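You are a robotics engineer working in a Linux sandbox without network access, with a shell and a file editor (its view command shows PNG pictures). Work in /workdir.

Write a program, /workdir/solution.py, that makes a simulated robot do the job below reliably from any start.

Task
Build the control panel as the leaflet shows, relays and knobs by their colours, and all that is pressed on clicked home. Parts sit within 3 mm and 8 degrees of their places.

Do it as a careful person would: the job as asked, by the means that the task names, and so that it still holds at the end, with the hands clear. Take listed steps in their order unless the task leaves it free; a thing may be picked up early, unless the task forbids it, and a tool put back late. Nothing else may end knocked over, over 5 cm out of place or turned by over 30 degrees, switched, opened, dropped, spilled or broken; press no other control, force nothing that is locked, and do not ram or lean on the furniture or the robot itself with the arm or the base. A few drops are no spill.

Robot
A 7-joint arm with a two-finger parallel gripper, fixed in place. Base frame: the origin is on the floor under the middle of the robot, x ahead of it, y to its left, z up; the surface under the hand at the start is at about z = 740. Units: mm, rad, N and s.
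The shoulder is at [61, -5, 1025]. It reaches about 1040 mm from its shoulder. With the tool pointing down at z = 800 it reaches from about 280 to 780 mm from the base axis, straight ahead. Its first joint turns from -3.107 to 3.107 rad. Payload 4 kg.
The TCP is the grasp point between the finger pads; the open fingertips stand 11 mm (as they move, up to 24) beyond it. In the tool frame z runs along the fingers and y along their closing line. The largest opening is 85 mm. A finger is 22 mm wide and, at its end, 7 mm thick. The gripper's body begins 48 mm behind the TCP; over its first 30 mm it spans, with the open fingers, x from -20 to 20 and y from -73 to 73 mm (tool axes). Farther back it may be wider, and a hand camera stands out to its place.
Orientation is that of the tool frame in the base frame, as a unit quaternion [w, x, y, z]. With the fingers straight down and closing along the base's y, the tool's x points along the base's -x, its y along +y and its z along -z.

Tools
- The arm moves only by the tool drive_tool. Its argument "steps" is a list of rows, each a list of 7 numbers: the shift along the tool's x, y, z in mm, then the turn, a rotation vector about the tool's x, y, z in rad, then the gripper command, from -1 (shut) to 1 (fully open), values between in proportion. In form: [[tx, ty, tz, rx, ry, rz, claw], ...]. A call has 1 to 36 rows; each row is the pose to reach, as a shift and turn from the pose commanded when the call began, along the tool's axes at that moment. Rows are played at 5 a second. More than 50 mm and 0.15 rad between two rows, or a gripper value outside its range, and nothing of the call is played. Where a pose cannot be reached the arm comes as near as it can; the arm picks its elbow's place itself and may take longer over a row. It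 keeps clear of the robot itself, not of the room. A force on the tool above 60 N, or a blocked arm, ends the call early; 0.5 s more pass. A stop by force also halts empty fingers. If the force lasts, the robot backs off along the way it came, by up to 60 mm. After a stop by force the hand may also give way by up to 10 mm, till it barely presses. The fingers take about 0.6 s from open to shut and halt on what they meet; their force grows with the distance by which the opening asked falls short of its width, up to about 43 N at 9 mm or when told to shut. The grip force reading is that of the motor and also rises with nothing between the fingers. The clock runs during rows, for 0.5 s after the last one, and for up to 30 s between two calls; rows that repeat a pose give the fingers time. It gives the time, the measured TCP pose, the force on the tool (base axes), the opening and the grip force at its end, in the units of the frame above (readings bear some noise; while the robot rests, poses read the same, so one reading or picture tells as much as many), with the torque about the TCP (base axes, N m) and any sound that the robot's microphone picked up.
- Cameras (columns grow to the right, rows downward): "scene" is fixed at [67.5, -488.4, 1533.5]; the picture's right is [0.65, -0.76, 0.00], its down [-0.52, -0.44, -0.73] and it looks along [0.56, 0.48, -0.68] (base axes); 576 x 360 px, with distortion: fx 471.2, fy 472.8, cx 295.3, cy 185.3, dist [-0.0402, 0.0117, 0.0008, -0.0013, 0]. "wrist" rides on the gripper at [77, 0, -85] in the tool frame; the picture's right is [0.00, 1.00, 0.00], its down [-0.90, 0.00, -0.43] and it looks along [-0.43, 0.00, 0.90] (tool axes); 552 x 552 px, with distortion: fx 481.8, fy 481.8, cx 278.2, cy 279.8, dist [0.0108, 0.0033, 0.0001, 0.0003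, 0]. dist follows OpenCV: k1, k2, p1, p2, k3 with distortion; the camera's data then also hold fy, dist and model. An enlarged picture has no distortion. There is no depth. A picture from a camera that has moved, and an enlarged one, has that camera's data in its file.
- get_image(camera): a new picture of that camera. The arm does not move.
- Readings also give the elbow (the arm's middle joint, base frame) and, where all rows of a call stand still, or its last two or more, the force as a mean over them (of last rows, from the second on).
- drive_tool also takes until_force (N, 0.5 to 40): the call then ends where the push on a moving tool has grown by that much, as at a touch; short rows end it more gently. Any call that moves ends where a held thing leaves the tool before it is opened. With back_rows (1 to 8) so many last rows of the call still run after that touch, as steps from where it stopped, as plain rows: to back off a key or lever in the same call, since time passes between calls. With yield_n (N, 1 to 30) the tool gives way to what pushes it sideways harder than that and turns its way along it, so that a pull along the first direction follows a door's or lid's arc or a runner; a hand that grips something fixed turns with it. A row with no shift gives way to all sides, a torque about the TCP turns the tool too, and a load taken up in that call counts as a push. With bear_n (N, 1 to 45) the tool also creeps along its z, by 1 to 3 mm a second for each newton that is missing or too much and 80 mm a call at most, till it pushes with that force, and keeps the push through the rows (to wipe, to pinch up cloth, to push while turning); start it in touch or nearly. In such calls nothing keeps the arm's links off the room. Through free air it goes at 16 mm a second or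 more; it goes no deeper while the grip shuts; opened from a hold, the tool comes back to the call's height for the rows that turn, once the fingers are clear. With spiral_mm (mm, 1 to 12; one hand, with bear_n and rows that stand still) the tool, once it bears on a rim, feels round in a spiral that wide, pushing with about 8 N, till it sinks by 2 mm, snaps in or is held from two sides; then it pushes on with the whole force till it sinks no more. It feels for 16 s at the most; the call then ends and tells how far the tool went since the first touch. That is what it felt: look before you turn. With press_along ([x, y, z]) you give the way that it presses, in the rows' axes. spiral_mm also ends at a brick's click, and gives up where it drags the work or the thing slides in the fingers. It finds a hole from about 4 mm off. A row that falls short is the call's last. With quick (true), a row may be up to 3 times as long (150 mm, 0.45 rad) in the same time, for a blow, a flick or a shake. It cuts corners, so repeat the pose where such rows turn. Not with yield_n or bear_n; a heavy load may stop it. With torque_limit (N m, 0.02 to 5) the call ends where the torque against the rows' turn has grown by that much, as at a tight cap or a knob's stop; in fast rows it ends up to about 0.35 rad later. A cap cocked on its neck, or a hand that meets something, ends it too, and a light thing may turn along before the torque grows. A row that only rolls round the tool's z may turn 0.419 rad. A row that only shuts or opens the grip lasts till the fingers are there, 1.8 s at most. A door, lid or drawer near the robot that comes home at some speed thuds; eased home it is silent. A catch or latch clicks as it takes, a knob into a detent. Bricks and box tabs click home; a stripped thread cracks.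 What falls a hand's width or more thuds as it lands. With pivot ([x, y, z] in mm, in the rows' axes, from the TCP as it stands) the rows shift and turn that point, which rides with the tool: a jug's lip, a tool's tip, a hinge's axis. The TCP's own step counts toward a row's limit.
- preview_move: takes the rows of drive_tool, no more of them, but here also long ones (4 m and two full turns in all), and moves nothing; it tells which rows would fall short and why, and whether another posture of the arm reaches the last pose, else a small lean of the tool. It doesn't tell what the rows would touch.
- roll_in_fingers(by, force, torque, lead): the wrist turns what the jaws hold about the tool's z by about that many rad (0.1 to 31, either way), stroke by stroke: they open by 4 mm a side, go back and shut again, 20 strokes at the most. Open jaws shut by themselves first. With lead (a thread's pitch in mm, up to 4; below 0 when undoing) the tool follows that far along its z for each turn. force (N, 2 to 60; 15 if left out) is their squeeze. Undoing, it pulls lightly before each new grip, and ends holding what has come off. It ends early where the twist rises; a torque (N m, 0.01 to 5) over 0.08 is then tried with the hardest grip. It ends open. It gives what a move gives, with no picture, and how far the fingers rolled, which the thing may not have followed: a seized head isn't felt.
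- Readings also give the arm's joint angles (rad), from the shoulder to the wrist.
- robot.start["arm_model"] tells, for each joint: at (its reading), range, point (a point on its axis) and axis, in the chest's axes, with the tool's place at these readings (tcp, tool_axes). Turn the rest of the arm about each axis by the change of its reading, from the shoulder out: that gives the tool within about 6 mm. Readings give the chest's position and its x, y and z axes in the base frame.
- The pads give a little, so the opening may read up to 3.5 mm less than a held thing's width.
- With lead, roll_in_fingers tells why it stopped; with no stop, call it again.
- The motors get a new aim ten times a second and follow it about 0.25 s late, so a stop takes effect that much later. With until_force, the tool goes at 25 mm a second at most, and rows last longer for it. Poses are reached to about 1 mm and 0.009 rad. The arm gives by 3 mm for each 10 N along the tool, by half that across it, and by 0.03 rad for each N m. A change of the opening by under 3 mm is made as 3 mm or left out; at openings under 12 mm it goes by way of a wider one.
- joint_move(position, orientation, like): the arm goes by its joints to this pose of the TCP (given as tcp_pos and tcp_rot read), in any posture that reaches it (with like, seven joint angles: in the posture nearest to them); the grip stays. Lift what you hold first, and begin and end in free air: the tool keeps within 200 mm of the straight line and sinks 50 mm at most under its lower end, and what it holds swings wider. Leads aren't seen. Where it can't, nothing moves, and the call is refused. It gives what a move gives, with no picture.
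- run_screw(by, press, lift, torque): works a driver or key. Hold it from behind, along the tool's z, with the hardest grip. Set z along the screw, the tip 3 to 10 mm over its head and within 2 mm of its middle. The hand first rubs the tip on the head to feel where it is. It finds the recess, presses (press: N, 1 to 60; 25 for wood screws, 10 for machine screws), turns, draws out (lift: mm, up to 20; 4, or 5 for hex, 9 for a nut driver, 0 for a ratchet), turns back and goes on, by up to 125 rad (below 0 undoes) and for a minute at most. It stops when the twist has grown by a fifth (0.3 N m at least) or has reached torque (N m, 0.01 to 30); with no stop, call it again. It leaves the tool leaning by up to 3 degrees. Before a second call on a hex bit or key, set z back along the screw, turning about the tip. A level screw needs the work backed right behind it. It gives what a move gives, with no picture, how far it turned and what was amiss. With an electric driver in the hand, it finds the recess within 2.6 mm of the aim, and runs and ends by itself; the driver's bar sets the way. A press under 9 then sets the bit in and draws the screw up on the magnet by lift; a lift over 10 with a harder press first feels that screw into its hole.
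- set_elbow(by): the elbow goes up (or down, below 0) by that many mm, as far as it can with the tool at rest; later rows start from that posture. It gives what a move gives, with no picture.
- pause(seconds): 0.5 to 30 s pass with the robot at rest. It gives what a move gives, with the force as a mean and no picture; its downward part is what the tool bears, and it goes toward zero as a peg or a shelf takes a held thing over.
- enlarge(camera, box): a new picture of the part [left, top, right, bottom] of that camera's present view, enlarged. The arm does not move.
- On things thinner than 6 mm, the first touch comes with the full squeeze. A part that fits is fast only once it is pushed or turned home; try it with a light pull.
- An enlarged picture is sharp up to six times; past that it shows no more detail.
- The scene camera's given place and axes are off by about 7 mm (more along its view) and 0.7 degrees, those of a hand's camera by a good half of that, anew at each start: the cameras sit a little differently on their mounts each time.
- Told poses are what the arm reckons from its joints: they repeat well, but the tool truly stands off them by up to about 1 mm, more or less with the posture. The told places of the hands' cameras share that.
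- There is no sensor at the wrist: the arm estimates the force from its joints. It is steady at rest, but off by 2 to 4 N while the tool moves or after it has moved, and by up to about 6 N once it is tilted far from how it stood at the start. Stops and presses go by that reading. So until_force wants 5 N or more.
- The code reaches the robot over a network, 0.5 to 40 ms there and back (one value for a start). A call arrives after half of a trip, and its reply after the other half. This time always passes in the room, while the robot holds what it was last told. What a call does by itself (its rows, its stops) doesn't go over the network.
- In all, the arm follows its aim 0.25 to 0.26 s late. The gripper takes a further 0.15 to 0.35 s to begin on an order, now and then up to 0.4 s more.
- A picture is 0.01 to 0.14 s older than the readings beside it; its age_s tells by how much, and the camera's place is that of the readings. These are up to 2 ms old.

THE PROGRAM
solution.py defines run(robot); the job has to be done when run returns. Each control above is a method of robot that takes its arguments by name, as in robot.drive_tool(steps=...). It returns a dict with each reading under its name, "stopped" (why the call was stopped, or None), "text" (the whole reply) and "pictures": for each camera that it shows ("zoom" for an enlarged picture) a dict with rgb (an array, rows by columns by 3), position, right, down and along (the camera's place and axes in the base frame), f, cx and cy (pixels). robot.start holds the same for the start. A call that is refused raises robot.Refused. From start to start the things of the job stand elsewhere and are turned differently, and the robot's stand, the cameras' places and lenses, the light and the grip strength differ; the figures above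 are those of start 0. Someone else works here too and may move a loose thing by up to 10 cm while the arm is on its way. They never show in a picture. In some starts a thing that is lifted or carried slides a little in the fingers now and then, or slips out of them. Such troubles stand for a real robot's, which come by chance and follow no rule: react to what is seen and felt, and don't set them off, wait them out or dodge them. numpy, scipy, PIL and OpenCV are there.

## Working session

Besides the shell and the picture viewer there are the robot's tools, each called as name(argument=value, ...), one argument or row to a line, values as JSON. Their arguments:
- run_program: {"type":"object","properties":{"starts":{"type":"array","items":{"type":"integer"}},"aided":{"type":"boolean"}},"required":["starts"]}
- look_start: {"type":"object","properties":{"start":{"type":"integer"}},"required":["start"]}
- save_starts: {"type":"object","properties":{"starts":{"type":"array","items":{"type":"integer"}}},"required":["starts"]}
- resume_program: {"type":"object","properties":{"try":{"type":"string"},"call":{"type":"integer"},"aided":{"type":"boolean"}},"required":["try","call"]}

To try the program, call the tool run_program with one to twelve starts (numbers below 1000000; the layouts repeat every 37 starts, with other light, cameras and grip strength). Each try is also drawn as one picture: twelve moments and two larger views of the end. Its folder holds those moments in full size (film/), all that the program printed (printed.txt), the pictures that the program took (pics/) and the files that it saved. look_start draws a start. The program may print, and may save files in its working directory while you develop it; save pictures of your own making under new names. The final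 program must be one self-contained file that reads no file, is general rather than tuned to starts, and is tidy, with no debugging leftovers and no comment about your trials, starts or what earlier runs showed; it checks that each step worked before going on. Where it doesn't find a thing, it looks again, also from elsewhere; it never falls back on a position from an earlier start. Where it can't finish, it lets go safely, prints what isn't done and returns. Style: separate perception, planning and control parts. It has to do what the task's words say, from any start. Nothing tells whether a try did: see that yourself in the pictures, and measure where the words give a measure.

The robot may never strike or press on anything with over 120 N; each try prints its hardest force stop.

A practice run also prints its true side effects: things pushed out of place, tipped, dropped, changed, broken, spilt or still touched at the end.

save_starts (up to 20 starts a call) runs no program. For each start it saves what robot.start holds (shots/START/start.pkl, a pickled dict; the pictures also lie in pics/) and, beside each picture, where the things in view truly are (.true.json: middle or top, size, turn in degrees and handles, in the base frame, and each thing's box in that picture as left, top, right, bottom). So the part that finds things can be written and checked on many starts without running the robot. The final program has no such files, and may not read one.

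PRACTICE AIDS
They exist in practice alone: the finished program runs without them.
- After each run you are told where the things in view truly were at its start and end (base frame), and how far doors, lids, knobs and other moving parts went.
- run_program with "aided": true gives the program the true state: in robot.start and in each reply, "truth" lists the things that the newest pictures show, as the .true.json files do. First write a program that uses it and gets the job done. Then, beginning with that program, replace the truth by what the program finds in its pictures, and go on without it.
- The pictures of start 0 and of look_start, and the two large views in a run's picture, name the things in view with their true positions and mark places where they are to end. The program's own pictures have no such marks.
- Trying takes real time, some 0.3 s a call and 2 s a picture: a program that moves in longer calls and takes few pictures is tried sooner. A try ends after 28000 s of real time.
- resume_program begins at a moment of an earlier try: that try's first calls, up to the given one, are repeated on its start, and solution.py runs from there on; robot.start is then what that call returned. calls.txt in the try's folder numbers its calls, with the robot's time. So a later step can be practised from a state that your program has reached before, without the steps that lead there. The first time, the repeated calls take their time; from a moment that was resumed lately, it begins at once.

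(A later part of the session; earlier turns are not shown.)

```bash
cd /workdir && cat build.sh && wc -l src/*.py dev/*.py
```

```text
#!/bin/sh
cd /workdir; cat src/[a-y]_*.py > solution.py
[ "$1" = final ] || cat dev/debug.py >> solution.py
[ -n "$2" ] && cat "$2" >> solution.py
python -m py_compile solution.py && wc -l solution.py
   241 src/a_geometry.py
   121 src/b_catalogue.py
   168 src/c_vision.py
    76 src/d_scene.py
   237 src/e_parts.py
    72 src/m_kinematics.py
   224 src/n_planner.py
    87 src/r_arm.py
   151 src/s_scout.py
   185 src/t_builder.py
   110 dev/base.py
    42 dev/cal_first.py
    74 dev/debug.py
     2 dev/ed.py
    15 dev/lg.py
    56 dev/lib.py
    17 dev/mont.py
    14 dev/st.py
    23 dev/t_plan.py
    19 dev/t_survey.py
    53 dev/vis.py
  1987 total
```

```bash
cd /workdir && cat src/a_geometry.py src/b_catalogue.py
```

```text
"""Builds the control panel that the leaflet shows.

The file has five parts: geometry, the catalogue of the kit, perception, planning and control.
Lengths are in mm, angles in rad and forces in N. A pose is a 4 x 4 matrix.
"""
import itertools
import re
from dataclasses import dataclass

import cv2
import numpy as np
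from scipy.optimize import least_squares
from scipy.spatial import ConvexHull, cKDTree
from scipy.spatial.transform import Rotation

# ======================================================================================
# Geometry
# ======================================================================================

X, Y, Z = np.eye(3)
CORNERS = np.array(list(itertools.product((-1.0, 1.0), repeat=3)))
FLIP = np.diag([1.0, -1.0, -1.0, 1.0])
inv = np.linalg.inv
norm = np.linalg.norm


class Trouble(Exception):
    """A step did not go as it should."""


class Missing(Exception):
    """A part is nowhere to be seen."""


def unit(v):
    return v / norm(v, axis=-1, keepdims=True)


def turn(vector):
    """The rotation matrix of a rotation vector."""
    return Rotation.from_rotvec(vector).as_matrix()


def turn_of(matrix):
    """The rotation vector of a rotation matrix or of a pose."""
    return Rotation.from_matrix(matrix[..., :3, :3]).as_rotvec()


def swing(a, b):
    """The shortest rotation that takes the direction a to the direction b."""
    axis = np.cross(a + 1e-9 * np.array([1, 2, 3]), b)
    return turn(unit(axis) * np.arctan2(norm(axis), a @ b))


def pose(rotation=np.eye(3), at=(0, 0, 0)):
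    rotation, at = np.asarray(rotation), np.asarray(at, float)
    result = np.zeros(np.broadcast_shapes(rotation.shape[:-2], at.shape[:-1]) + (4, 4))
    result[..., :3, :3], result[..., :3, 3], result[..., 3, 3] = rotation, at, 1
    return result


def twist(six):
    """The pose of a shift followed by a rotation vector."""
    return pose(turn(six[3:]), six[:3])


def shifted(frame, by):
    return pose(at=by) @ frame


def apply(frame, points):
    return np.asarray(points, float) @ frame[:3, :3].T + frame[:3, 3]


def between(start, end, shift=45.0, angle=0.135):
    """Evenly spaced poses on the straight way from one pose to another, without the first."""
    way, rotation = end[:3, 3] - start[:3, 3], turn_of(end @ inv(start))
    count = int(max(norm(way) / shift, norm(rotation) / angle)) + 1
    shares = np.arange(1, count + 1)[:, None] / count
    return pose(turn(shares * rotation) @ start[:3, :3], start[:3, 3] + shares * way)


def heading(angle):
    return np.stack([np.cos(angle), np.sin(angle), np.zeros_like(angle)], -1)


def angles(count, span=2 * np.pi):
    return np.arange(count) * span / count


def grid(xs, ys, zs=(0.0,)):
    return np.stack(np.meshgrid(xs, ys, zs, indexing="ij"), -1).reshape(-1, 3).astype(float)


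class Boxes:
    """A set of oriented boxes."""

    def __init__(self, frames=(), halves=()):
        self.frames = np.array(frames, float).reshape(-1, 4, 4)
        self.halves = np.array(halves, float).reshape(-1, 3)

    @classmethod
    def spanning(cls, *spans):
        """Upright boxes, each given as (x0, x1, y0, y1, z0, z1)."""
        spans = np.array(spans, float).reshape(-1, 3, 2)
        return cls(pose(at=spans.mean(2)), abs(spans[..., 1] - spans[..., 0]) / 2)

    def __add__(self, other):
        return Boxes(np.concatenate([self.frames, other.frames]), np.concatenate([self.halves, other.halves]))

    def __getitem__(self, which):
        return Boxes(self.frames[which], self.halves[which])

    def moved(self, frame):
        return Boxes(frame @ self.frames, self.halves)

    def grown(self, by):
        return Boxes(self.frames, self.halves + by)

    def corners(self):
        return (CORNERS * self.halves[:, None]) @ self.frames[:, :3, :3].swapaxes(1, 2) + self.frames[:, None, :3, 3]

    def clearance(self, frames, others, enough=25.0):
        """For each of the frames and each box moved by it: its gap to the others, up to `enough`."""
        mine = frames[:, None] @ self.frames
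        gaps = np.full(mine.shape[:2], float(enough))
        radii = norm(self.halves, axis=1)
        for frame, half in zip(others.frames, others.halves):
            middles = (mine[..., :3, 3] - frame[:3, 3]) @ frame[:3, :3]
            near = np.nonzero(norm(np.maximum(abs(middles) - half, 0), axis=-1) - radii < gaps)
            if len(near[0]):
                axes = mine[near][:, :3, :3].swapaxes(1, 2) @ frame[:3, :3]
                gaps[near] = np.minimum(gaps[near], separation(middles[near], axes, self.halves[near[1]], half))
        return gaps

    def hide(self, points, eye):
        """Which of the points the boxes hide from the eye."""
        hidden = np.zeros(len(points), bool)
        for frame, half in zip(self.frames, self.halves[..., None]):
            start = frame[:3, :3].T @ (eye - frame[:3, 3])[:, None]
            along = frame[:3, :3].T @ (points - eye).T + 1e-9
            a, b = (half - start) / along, (-half - start) / along
            hidden |= np.minimum(a, b).max(0).clip(0) < np.maximum(a, b).min(0).clip(None, 1)
        return hidden


def separation(middles, axes, halves, half):
    """The gap between oriented boxes and an upright box at the origin, by separating axes."""
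    own = np.broadcast_to(np.eye(3), axes.shape)
    crossed = np.cross(axes[:, :, None], own[:, None]).reshape(-1, 9, 3)
    tests = unit(np.concatenate([own, axes, crossed], 1) + 1e-9)
    reach = (abs(tests @ axes.swapaxes(1, 2)) * halves[:, None]).sum(2) + abs(tests) @ half
    return (abs((tests * middles[:, None]).sum(2)) - reach).max(1)


class Solid:
    """A union of convex pieces, with sample points along its edges."""

    mix = None

    def __init__(self, *pieces, spacing=1.6, symmetric=True):
        self.vertices, self.symmetric = np.vstack(pieces), symmetric
        self.faces, samples = [], []
        for vertices in pieces:
            hull = ConvexHull(vertices)
            self.faces.append(np.unique(hull.equations.round(5), axis=0))
            for face, k in np.ndindex(hull.neighbors.shape):
                other = hull.neighbors[face, k]
                first, second = hull.equations[[face, other], :3]
                if other > face and first @ second < 0.9995:
                    a, b = vertices[np.delete(hull.simplices[face], k)]
                    count = round(norm(b - a) / spacing + 0.05)
                    samples += [(a + (b - a) * (i + 0.5) / count, unit(b - a), first, second) for i in range(count)]
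        self.points, self.tangents, self.first, self.second = np.array(samples).swapaxes(0, 1)
        self.outward = unit(self.first + self.second)
        self.sharp = (self.first * self.second).sum(1) < 0.95

    @classmethod
    def block(cls, half, bevel):
        vertices = np.vstack([CORNERS * (np.array(half) - bevel * (1 - axis)) for axis in np.eye(3)])
        return cls(vertices, spacing=2.0, symmetric=False)

    @classmethod
    def turned(cls, *profiles):
        """A solid of revolution; each convex piece is a list of (radius, height)."""
        return cls(*[np.vstack([r * heading(angles(28)) + z * Z for r, z in profile]) for profile in profiles])

    def crossings(self, points, eye):
        """Whether the sight line through each point meets the solid before it, and anywhere."""
        before, anywhere = np.zeros((2, len(points)), bool)
        for faces in self.faces:
            slope = (eye - points) @ faces[:, :3].T + 1e-9
            at = -(points @ faces[:, :3].T + faces[:, 3]) / slope
            enter, leave = np.where(slope < 0, at, -np.inf).max(1), np.where(slope > 0, at, np.inf).min(1)
            anywhere |= enter < leave
            before |= (enter < leave) & (leave > 0)
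        return before, anywhere

    def edges(self, eye):
        """The edge points that the eye sees: places, tangents, outward normals, and which are outline."""
        sight = eye - self.points
        first, second = (self.first * sight).sum(1) > 0, (self.second * sight).sum(1) > 0
        seen = np.flatnonzero((first != second) | (first & self.sharp))
        outline = (first != second)[seen]
        if len(self.faces) > 1:
            hidden, backed = self.crossings(self.points[seen] + 0.1 * self.outward[seen], eye)
            seen, outline = seen[~hidden], (outline & ~backed)[~hidden]
        return self.points[seen], self.tangents[seen], self.outward[seen], outline


class Marks:
    """Edges of level faces that stand out in one mix of the colour channels."""

    symmetric = False

    def __init__(self, mix, *loops, far_only=False):
        self.mix, self.far_only = np.array(mix, np.float32), far_only
        self.points, self.outward = np.concatenate(loops, 1)
        self.tangents = np.cross(Z, self.outward)

    def edges(self, eye):
        facing = (self.outward * unit(eye - self.points)).sum(1)
        seen = facing < (0.03 if self.far_only else 1)
        return self.points[seen], self.tangents[seen], self.outward[seen], np.ones(seen.sum(), bool)


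def circle(x, y, z, radius, side=1, count=24):
    """Points and normals of a level circle; `side` is -1 round a hole."""
    normals = heading(angles(count))
    return np.array([radius * normals + [x, y, z], side * normals])


def rectangle(x, y, z, half_x, half_y, side=1, corner=2.5, spacing=3.0):
    """Points and normals of a level rectangle without its corners; `side` is -1 round a hole."""
    samples = []
    for normal, out, along, half in ((X, half_x, Y, half_y), (Y, half_y, X, half_x)):
        for sign, s in itertools.product((1, -1), np.linspace(corner - half, half - corner, int(2 * half / spacing))):
            samples.append((sign * out * normal + s * along + [x, y, z], side * sign * normal))
    return np.array(samples).swapaxes(0, 1)



# ======================================================================================
# Catalogue of the kit
# A part's frame lies in its middle, with its axes as they are once it is fitted.
# The board is fixed on the mat; its frame lies under its middle, with x toward the leaflet.
# ======================================================================================

# Each colour, with the table's grey as 1: matt, in glare, and the deepest shade that counts.
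COLOURS = {
    "orange": ((1.45, 0.75, 0.25), (1.65, 1.15, 0.85), 0.4),
    "yellow": ((1.5, 1.25, 0.3), (1.7, 1.5, 0.95), 0.3),
    "blue": ((0.32, 0.58, 1.07), (0.83, 0.95, 1.32), 0.3),
    "white": ((1.5, 1.47, 1.44), (1.65, 1.68, 1.68), 0.7),
    "teal": ((0.27, 0.8, 0.83), (0.65, 1.0, 1.02), 0.3),
    "purple": ((0.62, 0.38, 0.88), (0.95, 0.75, 1.12), 0.3),
    "red": ((1.1, 0.22, 0.2), (1.25, 0.5, 0.48), 0.3),
    "brown": ((0.7, 0.47, 0.32), (0.95, 0.76, 0.66), 0.4),
    "black": ((0.27, 0.28, 0.3), (0.62, 0.6, 0.6), 0.2),
    "cream": ((1.45, 1.38, 1.18), (1.6, 1.54, 1.38), 0.45),
    "coral": ((1.5, 0.68, 0.52), (1.65, 1.1, 1.0), 0.6),
    "wood": ((0.85, 0.66, 0.46), (1.0, 0.9, 0.8), 0.4),
    "mat": ((0.84, 0.99, 1.15), (0.92, 1.05, 1.2), 0.45),
    "table": ((1.0, 1.0, 1.0), (1.08, 1.08, 1.06), 0.65),
}


@dataclass(frozen=True, eq=False)
class Kind:
    name: str
    colour: str
    model: object
    half: np.ndarray            # half the extent of what the fingers take
    body: Boxes
    round: bool = True
    hold: tuple = None          # the heights between which the pads bear on it, if not all of it
    sunk: float = 0.0           # how deep it stands in its socket
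    entry: float = 8.0          # how far above its seat it first meets the socket or stud
    tight: bool = False         # whether it has to be pushed all the way in
    drop: float = 0.0           # from how high it may be let go of, where it is too short for the fingers
    clicks: bool = True
    reversible: bool = False    # whether it fits either way up
    badge: tuple = None         # what tells its ends apart: on which end (1 or -1), and its half size


def posts(places, half_x, half_y, top, foot=0):
    return Boxes.spanning(*[(x - half_x, x + half_x, y - half_y, y + half_y, foot, top) for x, y in places])


def block_kind(name, colour, half, **details):
    return Kind(name, colour, Solid.block(half, 0.8), np.array(half, float), Boxes(np.eye(4), half), False, **details)


def round_kind(name, colour, *profiles, **details):
    radius, height = abs(np.vstack(profiles)).max(0)
    body = Boxes(pose(turn(np.outer(angles(3, np.pi), Z))), [(0.97 * radius, 0.45 * radius, height)] * 3)
    return Kind(name, colour, Solid.turned(*profiles), np.array([radius, radius, height]), body, **details)


RELAYS = [block_kind(f"{colour} relay", colour, (12, 9, 13.5), sunk=7, entry=6, badge=(1, 7.2, 5.4))
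          for colour in ("blue", "orange", "white", "yellow")]
KNOBS = [round_kind(f"{colour} knob", colour, [(11.7, -9), (11.6, 7.6), (10, 9)], entry=11, badge=(-1, 3.3, 3.3), drop=2)
         for colour in ("purple", "teal", "white")]
FUSE = round_kind("fuse carrier", "brown", [(5.8, -13.5), (7, -12.3), (7, 0.6)], [(8.3, 0.4), (8.3, 12.5), (7.4, 13.4)],
                  hold=(0.5, 12.5), sunk=12, entry=12)
TIMER = block_kind("timer module", "black", (12, 25, 18), sunk=12, tight=True, badge=(1, 1.5, 14))
PILLAR = round_kind("spacer pillar", "cream", [(7.5, -16.9), (7.5, 16.9)], sunk=10, entry=47,
                    clicks=False, reversible=True)
CAP = round_kind("retaining cap", "black", [(8, -7.5), (8, 5.5), (5.6, 7.5)], hold=(-7.5, 5.5), entry=10,
                 badge=(-1, 3.3, 3.3), drop=2)
LAMP = round_kind("lamp lens", "red", [(4.5, -10), (6, -8.5), (6, -2.3)], [(7.5, -2.5), (7.5, 6.6), (5.4, 9.7)],
                  hold=(-2.5, 6.6), sunk=7, entry=7)

# The faceplate's frame lies in the middle of its handle.
STUD_HOLES = [(x, y) for x in (48, -48) for y in (96, -96)]
SHAFT_HOLES = [(-42, y) for y in (55, 0, -55)]  # from left to right
LAMP_RING = (0, -96)
FACEPLATE = Kind("faceplate", "coral",
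                 Marks((1, -0.5, -0.5), rectangle(0, 0, -8, 62, 110, corner=10, spacing=4),
                       rectangle(40, 42, -8, 13.4, 26.5, side=-1),
                       *[circle(*at, -8, 3.25, side=-1, count=10) for at in STUD_HOLES],
                       *[circle(*at, -8, 4.05, side=-1, count=10) for at in SHAFT_HOLES], far_only=True),
                 np.array([5.0, 24, 8]),
                 posts([(0, 0)], 62, 110, -8, -11) + posts([LAMP_RING], 8, 8, -1, -8) + posts([(0, 0)], 5, 24, 8, -8),
                 round=False, entry=15, clicks=False)
SMALL_KINDS = [*RELAYS, FUSE, TIMER, PILLAR, CAP, *KNOBS, LAMP]

PLATE_SEAT = pose(at=(-2, 0, 63))
STUDS, SHAFTS = (np.array(holes) + PLATE_SEAT[:2, 3] for holes in (STUD_HOLES, SHAFT_HOLES))
RELAY_SOCKETS = [(-6, y) for y in (66, 22, -22, -66)]  # from left to right
FUSE_HOLDERS = [(40, -28), (40, -64)]
TIMER_FRAME = (38, 42)
BOARD = Marks((0.6, 0.1, 0.3),
              rectangle(0.9, 0, 12.9, 62, 113, side=-1, corner=6, spacing=5),
              *[rectangle(*at, 26, 15.6, 12.6) for at in RELAY_SOCKETS],
              *[rectangle(*at, 26, 13.55, 10.55, side=-1) for at in RELAY_SOCKETS],
              *[circle(*at, 26.8, 8.1) for at in SHAFTS])
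BOARD_SLABS = posts([(0, 0)], 63, 113, 14) + posts([(0, 0)], 57, 107, 18)
BOARD_FITTINGS = (posts(STUDS, 3, 3, 65) + posts(SHAFTS, 3, 3, 67) + posts(SHAFTS, 7.5, 7.5, 27)
                  + posts(RELAY_SOCKETS, 15.6, 12.6, 26) + posts(FUSE_HOLDERS, 9.5, 9.5, 30)
                  + posts([TIMER_FRAME], 15.5, 28.5, 26))
MAT_HEIGHT = 750.0  # roughly; the pictures tell it exactly
MAT = Boxes.spanning((-195, 132, -398, 398, -10, 0))
TABLE = Boxes.spanning((-235, 400, -470, 470, -60, -10))
NEXT_TABLE = Boxes.spanning((-500, 400, -1200, -470, -60, -10))
KEEP_OUT = Boxes.spanning((350, 600, -1200, 1200, -10, 900), (-500, 400, -1200, -680, -10, 320))

# The leaflet's frame lies in the middle of the sheet, with x up the page and y to the left.
SHEET = Marks((0.3, 0.5, 0.2), rectangle(0, 0, 0, 150, 210, spacing=8), rectangle(-105, -126.2, 0, 34.5, 60.2, side=-1))
SHEET_BODY = Boxes.spanning((-152, 152, -212, 212, -30, 0))
SHEET_STANCE = pose(turn(-np.pi / 3 * Y), (240, 0, 125.5))  # how it leans behind the board, and about where
DRAWN_RELAYS = [(80, 73, 0), (76, 59, 0), (72, 44.5, 0), (67.5, 30, 0)]
DRAWN_KNOBS = [(-10, -127.5, 0), (-14.5, -146, 0), (-19, -164, 0)]


def steps(relays, knobs):
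    """The leaflet's steps in their order: each part's kind, and its seat in the board's frame."""
    rows = [(relays, RELAY_SOCKETS, 34), ([FUSE] * 2, FUSE_HOLDERS, 31.5), ([TIMER], [TIMER_FRAME], 36),
            ([PILLAR] * 4, STUDS, 35), ([FACEPLATE], [PLATE_SEAT[:2, 3]], PLATE_SEAT[2, 3]), ([CAP] * 4, STUDS, 62.7),
            (knobs, SHAFTS, 64), ([LAMP], [LAMP_RING + PLATE_SEAT[:2, 3]], 65)]
    return [(kind, pose(at=(*at, height))) for kinds, places, height in rows for kind, at in zip(kinds, places)]
```

```bash
cd /workdir && cat src/n_planner.py
```

```text
# ======================================================================================
# Planning: views, grips and routes
# ======================================================================================

STAND_OFF = 35.0        # the hand comes in and draws back this far along its fingers
STEEPEST = 1.12         # the hand's largest lean from upright
ROOM = np.array([1, 1, 1, 1, 2, 2, 3, 3, 6, 6, 6, 6])  # what each box of the hand needs round it


@dataclass
class Move:
    """Take a thing, and either fit it or set it down."""
    thing: Thing
    grip: np.ndarray    # the tool in the part's frame
    width: float
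    opening: float
    goal: np.ndarray    # the part's pose at the end
    fits: bool
    cost: float


def backed(tools, by=STAND_OFF):
    return tools @ pose(at=-by * Z)


def grip_faces(thing):
    """For each closing line in the part's frame: the width, points on the gripped face, and whether it is flat."""
    kind, up = thing.kind, thing.frame[2, :3]
    if kind.round:
        line = np.outer(np.arange(*np.add(kind.hold or (-kind.half[2], kind.half[2]), (0.5, 0))), Z)
        yield from ((closing, 2 * kind.half[0], line, False) for closing in heading(angles(24) + np.arctan2(up[1], up[0])))
    for axis in [2] if kind.round else [0] if kind is FACEPLATE else range(3):
        face = grid(*[[0] if k == axis else np.linspace(1.5 - half, half - 1.5, int(half)) for k, half in enumerate(kind.half)])
        face = face[norm(face, axis=1) < kind.half[0] - 2] if kind.round else face
        yield from ((sign * np.eye(3)[axis], 2 * kind.half[axis], face, True) for sign in (1, -1))


def grips(thing):
    """Ways to take a thing from above: tool poses in its frame, widths, and costs for a poor hold."""
    up, found = thing.frame[2, :3], []
    depth, side, _ = grid([2, 3, 4, 5, 6, 7, 8, 9, 10, 11, 12, 14, 16, 18, 21, 25], [0, -2, 2, -4, 4, -7, 7, -10, 10, -13, 13]).T
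    for closing, width, face, flat in grip_faces(thing):
        if abs(closing @ up) > 0.6:
            continue
        for along in turn(np.outer(np.arange(-8, 9) * np.pi / 24, closing)) @ unit((closing @ up) * closing - up):
            across = np.cross(closing, along)
            x, z = face @ across, face @ along
            middle, tip = x.mean() + side, z.min() + depth
            off = abs(x - middle[:, None])
            inside = np.minimum(tip[:, None] - z - 0.2, 10.8 - off).clip(0, 1.5) / 1.5
            length = 1.2 * np.sqrt(inside.sum(1)) if flat else inside.sum(1)
            good = (length > 2.5) & (-along @ up > np.cos(STEEPEST))
            share = inside[good] / inside[good].sum(1, keepdims=True)
            cost = (10 / length[good] + 0.7 * ((share * off[good]).sum(1) / 11) ** 2 + 0.02 * norm(share @ face, axis=1)
                    + 0.03 * abs(side[good]) + 12 * (closing @ up) ** 2 + (flat and thing.kind.round))
            at = np.outer(middle[good], across) + np.outer(tip[good] - finger_reach(width), along)
            found.append((pose(np.array([across, closing, along]).T, at), np.full(good.sum(), width), cost))
    return [np.concatenate(column) for column in zip(*found)]


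def raising_grips(frames, lean=0.65):
    """About where the hand has to be to stand up parts that lie in these poses."""
    yaws = turn(np.outer(np.arctan2(frames[:, 1, 2], frames[:, 0, 2]), Z))
    return backed(pose(yaws @ turn(lean * Y) @ DOWN, frames[:, :3, 3]), 28)


def tightness(room):
    return np.where(room > 0, 1.5 * np.exp(-room.clip(0)), np.inf)


def floor_room(shape, up, heights):
    """The room that the hand has over a floor; `up` is in the tool's axes, `heights` are the TCP's."""
    lowest = up @ shape.frames[:, :3, 3].T - abs(up) @ shape.halves.T
    return (heights[:, None] + lowest - ROOM).min(1)


class Planner:
    def __init__(self, kinematics, bench):
        self.kinematics, self.bench = kinematics, bench

    def strain(self, tools):
        """The cost of the arm's posture at each pose; infinite out of reach."""
        joints, margin = self.kinematics.inverse(tools)
        cost = np.exp(-margin.clip(0) / 0.12) + 0.05 * abs(joints[:, 6]) + 0.1 * abs(joints[:, 4])
        return np.where(margin > 0, cost, np.inf)

    def visit(self, tools, opening, width, obstacles):
        """The cost of working the fingers at each pose; infinite where the hand cannot come, or go up."""
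        cost = np.max([self.strain(poses) for poses in (tools, backed(tools), shifted(tools, 30 * Z))], 0)
        room = np.where(np.isfinite(cost), 9.0, -1.0)
        for shape, back in ((hand(opening, width), 0), (hand(opening), STAND_OFF / 2), (hand(opening), STAND_OFF)):
            free = room > 0
            room[free] = np.minimum(room[free], (shape.clearance(backed(tools[free], back), obstacles, 10) - ROOM).min(1))
        return cost + tightness(room)

    def free_spots(self, thing, count=5):
        """Clear places on the mat where the arm can work from all sides."""
        spots = apply(self.bench.board @ MAT.frames[0], grid(*[np.arange(40 - h, h - 39, 15) for h in MAT.halves[0, :2]], [5]))
        others = self.bench.obstacles(but=[thing])
        others = others[others.corners()[..., 2].max(1) > spots[0, 2] + 3]
        room = posts([(0, 0)], 1, 1, 20).clearance(pose(at=spots), others, 90)[:, 0]
        inside = (MAT.halves[0, :2] - abs(apply(inv(self.bench.board @ MAT.frames[0]), spots)[:, :2])).min(1)
        radius = norm((spots - self.kinematics.shoulder)[:, :2], axis=1)
        cost = (6 * np.exp((thing.kind.half.max() - room) / 25) + 4 * np.exp(-inside / 35) + ((radius - 480) / 130) ** 2
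                + norm(spots - thing.at, axis=1) / 500 + norm(spots - self.bench.board[:3, 3], axis=1) / 1000)
        chosen = []
        for k in np.argsort(cost):
            if len(chosen) < count and all(norm(spots[k] - spots[other]) > 50 for other in chosen):
                chosen.append(k)
        return spots[chosen], cost[chosen] - cost.min()

    def best_move(self, thing, options, ups, seat=None, ignore=()):
        """The best of the grips, where each leaves the part with the direction in `ups` upward."""
        (poses, widths, hold), kind = options, thing.kind
        tools, others = thing.frame @ poses, self.bench.obstacles(but=[thing, *ignore])
        tool_ups = (ups[:, None] @ poses[:, :3, :3])[:, 0]
        leans = np.arccos((-np.array([tools[:, 2, 2], tool_ups[:, 2]])).clip(-1, 1))
        cost = np.where(leans[1] < STEEPEST, hold + (1.5 if seat is None else 6) * (leans ** 2).sum(0), np.inf)
        base = np.where(abs(ups[:, 2]) < 0.5, kind.half[0], kind.half[2]) if kind.round else abs(ups) @ kind.half
        drop = kind.drop * (ups @ thing.frame[2, :3] < 0.7)
        heights = (ups * poses[:, :3, 3]).sum(1) + base + (drop if seat is None else -kind.sunk - 0.5)
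        floor = thing.at[2] - kind.half[2] if kind is FACEPLATE else self.bench.level(thing.at[None])[0]
        moves = []
        for width, slack in itertools.product(np.unique(widths), (12, 5)):
            shape, mine = hand(width + slack, width), np.flatnonzero((widths == width) & np.isfinite(cost))
            rough = (cost[mine] + tightness(floor_room(shape, tools[mine, 2, :3], tools[mine, 2, 3] - floor))
                     + tightness(floor_room(shape, tool_ups[mine], heights[mine])))
            mine, rough = mine[np.isfinite(rough)], rough[np.isfinite(rough)]
            if not len(mine) or rough.min() + 6 / slack > min((move.cost for move in moves), default=np.inf):
                continue
            rough += self.strain(tools[mine])
            order = mine[np.argsort(rough)[:np.isfinite(rough).sum()]]
            for batch in np.split(order, [300, 1000, 3000, 7000, 15000])[:-1]:
                taking = cost[batch] + self.visit(tools[batch], width + slack, width, others) if len(batch) else np.zeros(0)
                ranked = np.argsort(taking)[:np.isfinite(taking).sum()]
                found = []
                for k in np.concatenate([ranked[:8], ranked[8::len(ranked) // 8 + 1]]):
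                    goals, extra = self.goals(kind, ups[batch[k]], drop[batch[k]], seat, others)
                    total = extra + self.visit(goals @ poses[batch[k]], width + 8, width, others) + taking[k] + 6 / slack
                    if np.isfinite(total.min()):
                        found.append(Move(thing, poses[batch[k]], width, width + slack, goals[total.argmin()],
                                          seat is not None, total.min()))
                moves += found
                if found:
                    break
        return min(moves, key=lambda move: move.cost, default=None)

    def goals(self, kind, up, drop, seat, obstacles):
        """The poses in which a part may end, and their costs: in its seat, or else on a free spot with `up` upward."""
        if seat is not None:
            count = 24 if kind.round else 1 if kind is FACEPLATE else 2
            return seat @ pose(turn(np.outer(angles(count), Z))), np.zeros(count)
        (spots, costs), stance = self.spots, swing(up, Z)
        goals = pose(turn(np.outer(angles(16), Z)) @ stance, spots[:, None] + (rest_height(kind, stance) + drop) * Z)
        goals, costs = goals.reshape(-1, 4, 4), costs.repeat(16)
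        if abs(up[2]) < 0.5:
            width = 2 * kind.half[:2].max()
            costs = costs + 2 * self.visit(raising_grips(goals), width + 12, width, obstacles).clip(0, 3)
        return goals, costs

    def next_move(self, thing, seat, ignore=()):
        """Fits the part if it stands ready; else brings it a step nearer to that. Without a seat, moves it away."""
        if thing.kind.reversible and thing.frame[2, 2] < 0:
            thing.frame = thing.frame @ FLIP
        options, self.spots = grips(thing), self.free_spots(thing)
        back = -options[0][:, :3, 2]
        upright = np.where(thing.kind.reversible & (back[:, 2:] < 0), -Z, Z)
        if seat is not None:
            straight = back[:, 2] > (0.7 if thing.kind is FACEPLATE else 0.985)
            move = self.best_move(thing, [column[straight] for column in options], upright[straight], seat, ignore)
            if move and (move.cost < 7 or thing.kind is FACEPLATE or thing.handled > 2):
                return move
        across = np.cross(options[0][:, :3, 1], Z)
        lying = unit(back * [1, 1, 0] + 1e-6 * across)
        if not thing.kind.round:
            lying = np.sign(lying) * np.eye(3)[abs(lying).argmax(1)]
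        for ups in [upright] if thing.kind is FACEPLATE else [upright, lying, -upright]:
            move = self.best_move(thing, options, ups, None, ignore)
            if move:
                return move
        return None

    def viewpoint(self, target, side, distance, joints, shape, ignore=()):
        """A tool pose from which the hand's camera sees the target, from as near that side as it can."""
        sides = np.vstack([side, Z] + [np.sin(tilt) * heading(angles(16)) + np.cos(tilt) * Z for tilt in (0.2, 0.4, 0.6, 0.8, 1.0)])
        rolls = turn(np.outer(angles(16), Z)) @ turn(-SIGHT * Y) @ DOWN
        rotations = np.concatenate([swing(Z, each) @ rolls for each in sides])
        sides = sides.repeat(len(rolls), 0)
        tools = pose(rotations, target + distance * sides - rotations @ CAMERA[:3, 3])
        way = abs(self.kinematics.inverse(tools)[0] - joints).sum(1)
        cost = 4 * norm(sides - side, axis=1) + 0.7 * self.strain(tools) + 0.2 * way
        obstacles = self.bench.obstacles(but=ignore)
        cost += 3 * obstacles.hide(target + distance * sides, target + 3 * Z)
        for batch in np.array_split(np.argsort(cost)[:np.isfinite(cost).sum()], 20):
            clear = shape.clearance(tools[batch], obstacles, 30).min(1) >= 30
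            if clear.any():
                return tools[batch[clear][0]]
        raise Trouble("there is no place to look from")

    def route(self, joints, start, end, shape, obstacles, margin=14.0):
        """Waypoints from one pose to another: up as far as needed, across, and down."""
        goal = self.kinematics.inverse(end[None])[0][0]
        count = int(max(norm(end[:3, 3] - start[:3, 3]) / 10, abs(goal - joints).sum() / 0.1)) + 2
        shares = np.linspace(0, 1, count)[:, None]
        swung = self.kinematics.forward(joints + shares * (goal - joints))
        swung[[0, -1]] = start, end
        straight = start[:3, 3] + shares * (end[:3, 3] - start[:3, 3])
        at_ends = shape.clearance(swung[[0, -1]], obstacles, margin)
        lowest = straight[:, 2].min()
        for rise, bow in sorted(itertools.product(range(0, 330, 12), (0, 0.5, 1)), key=lambda way: way[0] + 100 * way[1]):
            across = pose(swung[:, :3, :3], straight + bow * (swung[:, :3, 3] - straight) * [1, 1, 0])
            across[:, 2, 3] = np.maximum(straight[:, 2], lowest + rise)
            across = self.kinematics.within_reach(across)
            postures, room = self.kinematics.inverse(across)
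            if room.min() < min(room[0], 0) - 0.08 or abs(np.diff(postures, axis=0)).max() > 0.5:
                continue
            if shape.clearance(across, obstacles, margin).min() < margin:
                continue
            legs = between(start, across[0], 6), between(end, across[-1], 6)
            if all((shape.clearance(leg, obstacles, 2) > np.minimum(gaps, 1) - 1).all() for leg, gaps in zip(legs, at_ends)):
                return [across[:1], across[1:], end[None]]
        raise Trouble("there is no free way")
```

```bash
cd /workdir && cat src/r_arm.py src/s_scout.py
```

```text
# ======================================================================================
# Control: the arm and its camera
# ======================================================================================

GIVE = 0.3  # how far the arm gives under a push, for each newton


class Arm:
    """The robot's controls, in terms of poses in the base frame."""

    def __init__(self, robot):
        self.robot, self.opening, self.clicks = robot, WIDEST, 0
        self.lens, self.mount = robot.start["pictures"]["wrist"], np.eye(4)
        self.note(robot.start)

    def note(self, reply):
        self.tool = pose(Rotation.from_quat(np.roll(reply["tcp_rot"], -1)).as_matrix(), reply["tcp_pos"])
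        self.joints, self.gap = np.array(reply["joint angles"]), reply["finger_gap"]
        self.force = np.array(reply.get("mean force", reply["contact_force"]))
        self.clicks += bool(re.search("heard:.*(snap|click)", reply["text"]))
        return reply["stopped"]

    def drive(self, poses, origin=None, **options):
        """Plays the poses as rows; gives the reason why they were stopped, or None."""
        steps = inv(self.tool if origin is None else origin) @ np.array(poses)
        claw = np.full((len(steps), 1), np.clip(2 * self.opening / WIDEST - 1, -1, 1))
        rows = np.hstack([steps[:, :3, 3], turn_of(steps), claw]).tolist()
        try:
            return self.note(self.robot.drive_tool(steps=rows, **options))
        except self.robot.Refused as refusal:
            raise Trouble(f"a move was refused: {refusal}") from refusal

    def follow(self, legs, stride=45.0):
        """Goes through free air along lists of waypoints, and comes to rest."""
        rows = [self.tool]
        for leg in legs:
            fine = np.concatenate([rows[-1:]] + [between(a, b, 2, 0.006) for a, b in zip([rows[-1], *leg], leg)])
            taken = np.cumsum(np.maximum(norm(np.diff(fine[:, :3, 3], axis=0), axis=1) / stride,
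                                         norm(turn_of(fine[1:] @ inv(fine[:-1])), axis=1) / 0.135))
            rows += list(fine[1 + np.searchsorted(taken, np.linspace(0, taken[-1], int(taken[-1]) + 2)[1:] - 1e-9)])
        rows += rows[-1:] * 2
        for first in range(1, len(rows), 36):
            stopped = self.drive(rows[first:first + 36], rows[first - 1])
            if stopped:
                raise Trouble(stopped)

    def settle(self, target):
        for _ in range(2):
            if norm(target[:3, 3] - self.tool[:3, 3]) > 0.3 or norm(turn_of(target @ inv(self.tool))) > 0.005:
                self.drive(between(self.tool, target, 10))

    def feel_to(self, target, force=8.0, stride=4.0):
        """Goes slowly toward a pose until it touches something; gives how far short of it the tool stays."""
        stopped = self.drive(between(self.tool, target, stride)[:36], until_force=force)
        if stopped and "as was asked" not in stopped:
            raise Trouble(stopped)
        return norm(target[:3, 3] - self.tool[:3, 3]) if stopped else 0.0

    def press(self, force, till_click=False):
        """Pushes down step by step, up to that force or a click, and eases off again.

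        The arm gives outward under load, so it aims a little inward.
        """
        way = -Z - 0.22 * unit(self.tool[:3, 3] * [1, 1, 0])
        clicks, height, sent = self.clicks, self.tool[2, 3], 0.0
        while sent < 32 and self.force[2] < force - 1.5 and not (till_click and self.clicks > clicks):
            step = min(GIVE * (force - self.force[2]), 3.0)
            if self.drive([shifted(self.tool, share * step * way) for share in (0.5, 1, 1, 1)]):
                return
            sent += step
        self.drive(between(self.tool, shifted(self.tool, (height - self.tool[2, 3] - sent) * way), 4))

    def set_opening(self, opening):
        self.opening = opening
        self.drive([self.tool] * 3)

    def picture(self, target=None, half=55.0):
        """A picture of the hand's camera: whole, or enlarged to so many mm round a target."""
        if target is None:
            return self.robot.get_image(camera="wrist")["pictures"]["wrist"]
        local = apply(inv(self.tool @ CAMERA @ self.mount), target)
        scale, size = self.lens["f"] / local[2], np.array(self.lens["rgb"].shape[1::-1])
        reach = int(np.clip(half * scale, 46, size.min() // 2))
        middle = (local[:2] * scale + (self.lens["cx"], self.lens["cy"])).astype(int).clip(reach, size - reach)
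        return self.robot.enlarge(camera="wrist", box=[*(middle - reach).tolist(), *(middle + reach).tolist()])["pictures"]["zoom"]


# ======================================================================================
# Control: moving about and looking
# ======================================================================================

def leaning_to(azimuth, tilt):
    return np.sin(tilt) * heading(np.float64(azimuth)) + np.cos(tilt) * Z


class Scout:
    """Takes the hand round the bench and keeps what is known of the bench up to date."""

    def __init__(self, robot):
        self.arm, self.scene = Arm(robot), View(robot.start["pictures"]["scene"])
        self.bench = Bench(np.eye(4))
        self.planner = Planner(Kinematics(robot.start), self.bench)
        self.white = np.full(3, 130.0)
        self.held = self.hold = None    # the thing in the fingers, and its pose in the tool frame

    def shape(self):
        if self.held:
            return hand(self.arm.gap) + self.held.kind.body.moved(self.hold)
        return hand(max(self.arm.gap, self.arm.opening), min(self.arm.gap, self.arm.opening))

    def travel(self, end):
        arm = self.arm
        for _ in range(3):
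            legs = self.planner.route(arm.joints, arm.tool, end, self.shape(), self.bench.obstacles(but=[self.held]))
            arm.follow(legs, 28 if self.held else 45)
            if norm(end[:3, 3] - arm.tool[:3, 3]) < 8 and norm(turn_of(end @ inv(arm.tool))) < 0.05:
                return
        raise Trouble("the arm does not get to its place")

    def view(self, target=None, half=55.0, but=()):
        """A view from where the hand is; the fingers and the fitted parts are known to hide what is behind them."""
        screens = sum((thing.body for thing in self.bench.fitted if thing not in but and thing.kind is not FACEPLATE),
                      hand(self.arm.gap)[:8].moved(self.arm.tool))
        view = BenchView(self.arm.picture(target, half), self.arm.mount, screens.grown(0.5), self.bench, self.white)
        self.white = view.white * 130 / view.white[1]
        return view

    def face(self, target, side=Z, distance=240.0, roll=None, ignore=()):
        joints = self.arm.joints if roll is None else np.append(self.arm.joints[:6], roll)
        self.travel(self.planner.viewpoint(target, side, distance, joints, self.shape(), ignore))

    def suppose_board(self, frame):
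        self.bench.board, self.bench.leaflet = frame, SHEET_BODY.moved(frame @ SHEET_STANCE).grown(40)

    def board_from(self, side, distance, roll, radius):
        """Looks at where the board is thought to be; gives the view, the board's pose in it and its edge support."""
        self.face(apply(self.bench.board, 30 * Z), side, distance, roll)
        view = View(self.arm.picture(), screens=self.shape()[:8].moved(self.arm.tool).grown(4))
        guess = self.bench.board if radius < 25 else green_oblong(view, MAT_HEIGHT + 18)
        if guess is None:
            return view, self.bench.board, 0.0
        return view, *find_marks(BOARD, yawed(guess, (0,) if radius < 25 else (0, -0.06, 0.06)), view, radius, 15)

    def find_board(self):
        """Finds the board, and from several views of it how the camera sits on the hand."""
        places = [green_oblong(self.scene, MAT_HEIGHT + 18)]
        places += [pose(at=(x, y, MAT_HEIGHT)) for x in (500, 620) for y in (0, 200, -200)]
        for place in places:
            if place is None or not 300 < place[0, 3] < 800 or abs(place[1, 3]) > 400:
                continue
            self.suppose_board(place)
            _, frame, support = self.board_from(Z, 330, 0, 30)
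            if support < 0.68:
                continue
            self.suppose_board(pose(turn(turn_of(frame)[2] * Z), (*frame[:2, 3], MAT_HEIGHT)))
            looks = [self.board_from(leaning_to(azimuth, tilt), 260, roll, 18) for azimuth, tilt, roll in (
                (0, 0, -2.6), (1.6, 0.5, -1.6), (3.1, 0.5, -0.8), (0, 0.33, 0), (-1.6, 0.5, 0.5), (3.1, 0.4, 1.6), (0, 0, 2.6))]
            looks = [(view, frame) for view, frame, support in looks if support > 0.7]
            if len(looks) >= 4:
                mount, board, misfit = solve_mount(*zip(*looks))
                if misfit < 3:
                    self.arm.mount = mount
                    return self.suppose_board(board)
        raise Trouble("the board is not to be found")

    def read_leaflet(self):
        """Finds the leaflet; gives the relays and the knobs in the order in which it draws them."""
        guess = self.bench.board @ SHEET_STANCE
        for azimuth, tilt, distance in ((3.1, 0.75, 430), (2.6, 0.7, 400), (3.7, 0.7, 400), (3.1, 0.5, 460)):
            self.face(apply(guess, 45 * Z), leaning_to(azimuth, tilt), distance - 45)
            sheet, support = find_marks(SHEET, yawed(guess, np.arange(-0.4, 0.41, 0.04)), self.view(), 110, 0)
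            if support > 0.55:
                self.bench.leaflet = SHEET_BODY.moved(sheet)
                spot = grid(*[np.linspace(-2.5, 2.5, 6)] * 2)
                orders = [read_colours(self.view(apply(sheet, drawn).mean(0)), apply(sheet, np.array(drawn)[:, None] + spot), kinds)
                          for drawn, kinds in ((DRAWN_RELAYS, RELAYS), (DRAWN_KNOBS, KNOBS))]
                if all(orders):
                    return orders
        raise Trouble("the leaflet cannot be read")

    def survey(self, kinds, side=Z, everywhere=False):
        """Looks over the whole bench and notes the loose parts of these kinds afresh."""
        bench, shots = self.bench, []
        places = [(-110, y, 40) for y in (-330, -110, 110, 330)] + [(80, y, 40) for y in (330, 110, -110, -330)]
        for place in apply(bench.board, places):
            self.face(place, side, 340)
            shots.append((self.arm.picture(), self.arm.mount, self.shape()[:8].moved(self.arm.tool)))
        ground = bench.ground(apply(bench.board, 20 * X), (265, 500))
        if FACEPLATE in kinds:
            plate = find_faceplate([BenchView(*shot, bench, self.white) for shot in shots], bench, ground)
            bench.loose = [plate] if plate and plate.score > 0.5 else []
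        else:
            bench.loose = []
        views = [BenchView(*shot, bench, self.white) for shot in shots]
        bench.loose += find_parts([kind for kind in SMALL_KINDS if kind in kinds], views, bench, ground, everywhere)

    def inspect(self, thing):
        """Looks closely at a thing from two sides and measures it; says whether it is there."""
        kind, bench = thing.kind, self.bench
        axis = thing.frame[:3, 2] if abs(thing.frame[2, 2]) < 0.7 else np.cross(Z, thing.at)
        azimuth = np.arctan2(axis[1], axis[0]) + np.pi * (axis @ (self.arm.tool[:3, 3] - thing.at) < 0)
        views, found = [], None
        for turned, tilt in ((0, 0.45), (np.pi, 0.45), (np.pi / 2, 0.5), (-np.pi / 2, 0.5)):
            self.face(thing.at, leaning_to(azimuth + turned, tilt), 300 if kind is FACEPLATE else 240, ignore=[thing])
            views.append(self.view(None if kind is FACEPLATE else thing.at, 60))
            if len(views) < 2:
                continue
            if kind is FACEPLATE:
                found = find_faceplate(views, bench, bench.ground(thing.at, (200, 200)))
            else:
                nearby = find_parts([kind], views, bench, bench.ground(thing.at, (54, 54)), everywhere=True)
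                place = min(nearby, key=lambda other: norm(other.at - thing.at) - 60 * other.score, default=thing).at
                found = measure(kind, place, views, bench)
            if not found or found.score < 0.45:
                return False
            told_apart = kind.round or not kind.badge or any(badge_vote(kind, found.frame @ flip, view)
                                                             for view in views for flip in (np.eye(4), FLIP))
            if found.score > 0.78 and told_apart:
                break
        if found.score < 0.62:
            return False
        thing.frame, thing.score = found.frame, found.score
        bench.loose = [other for other in bench.loose if other is thing or not other.overlaps(thing)]
        return True

    def find(self, kind, wanted):
        """A loose part of that kind, freshly measured. `wanted` are the kinds that are still loose."""
        for side in (Z, leaning_to(np.pi, 0.4), leaning_to(np.pi / 2, 0.4), None):
            known = [thing for thing in self.bench.loose if thing.kind is kind]
            for thing in sorted(known, key=lambda thing: -thing.handled - thing.score):
                if self.inspect(thing):
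                    return thing
                self.bench.loose.remove(thing)
            if side is not None:
                self.survey(wanted, side, everywhere=side[2] < 1)
        raise Missing(f"no {kind.name} is to be found")
```

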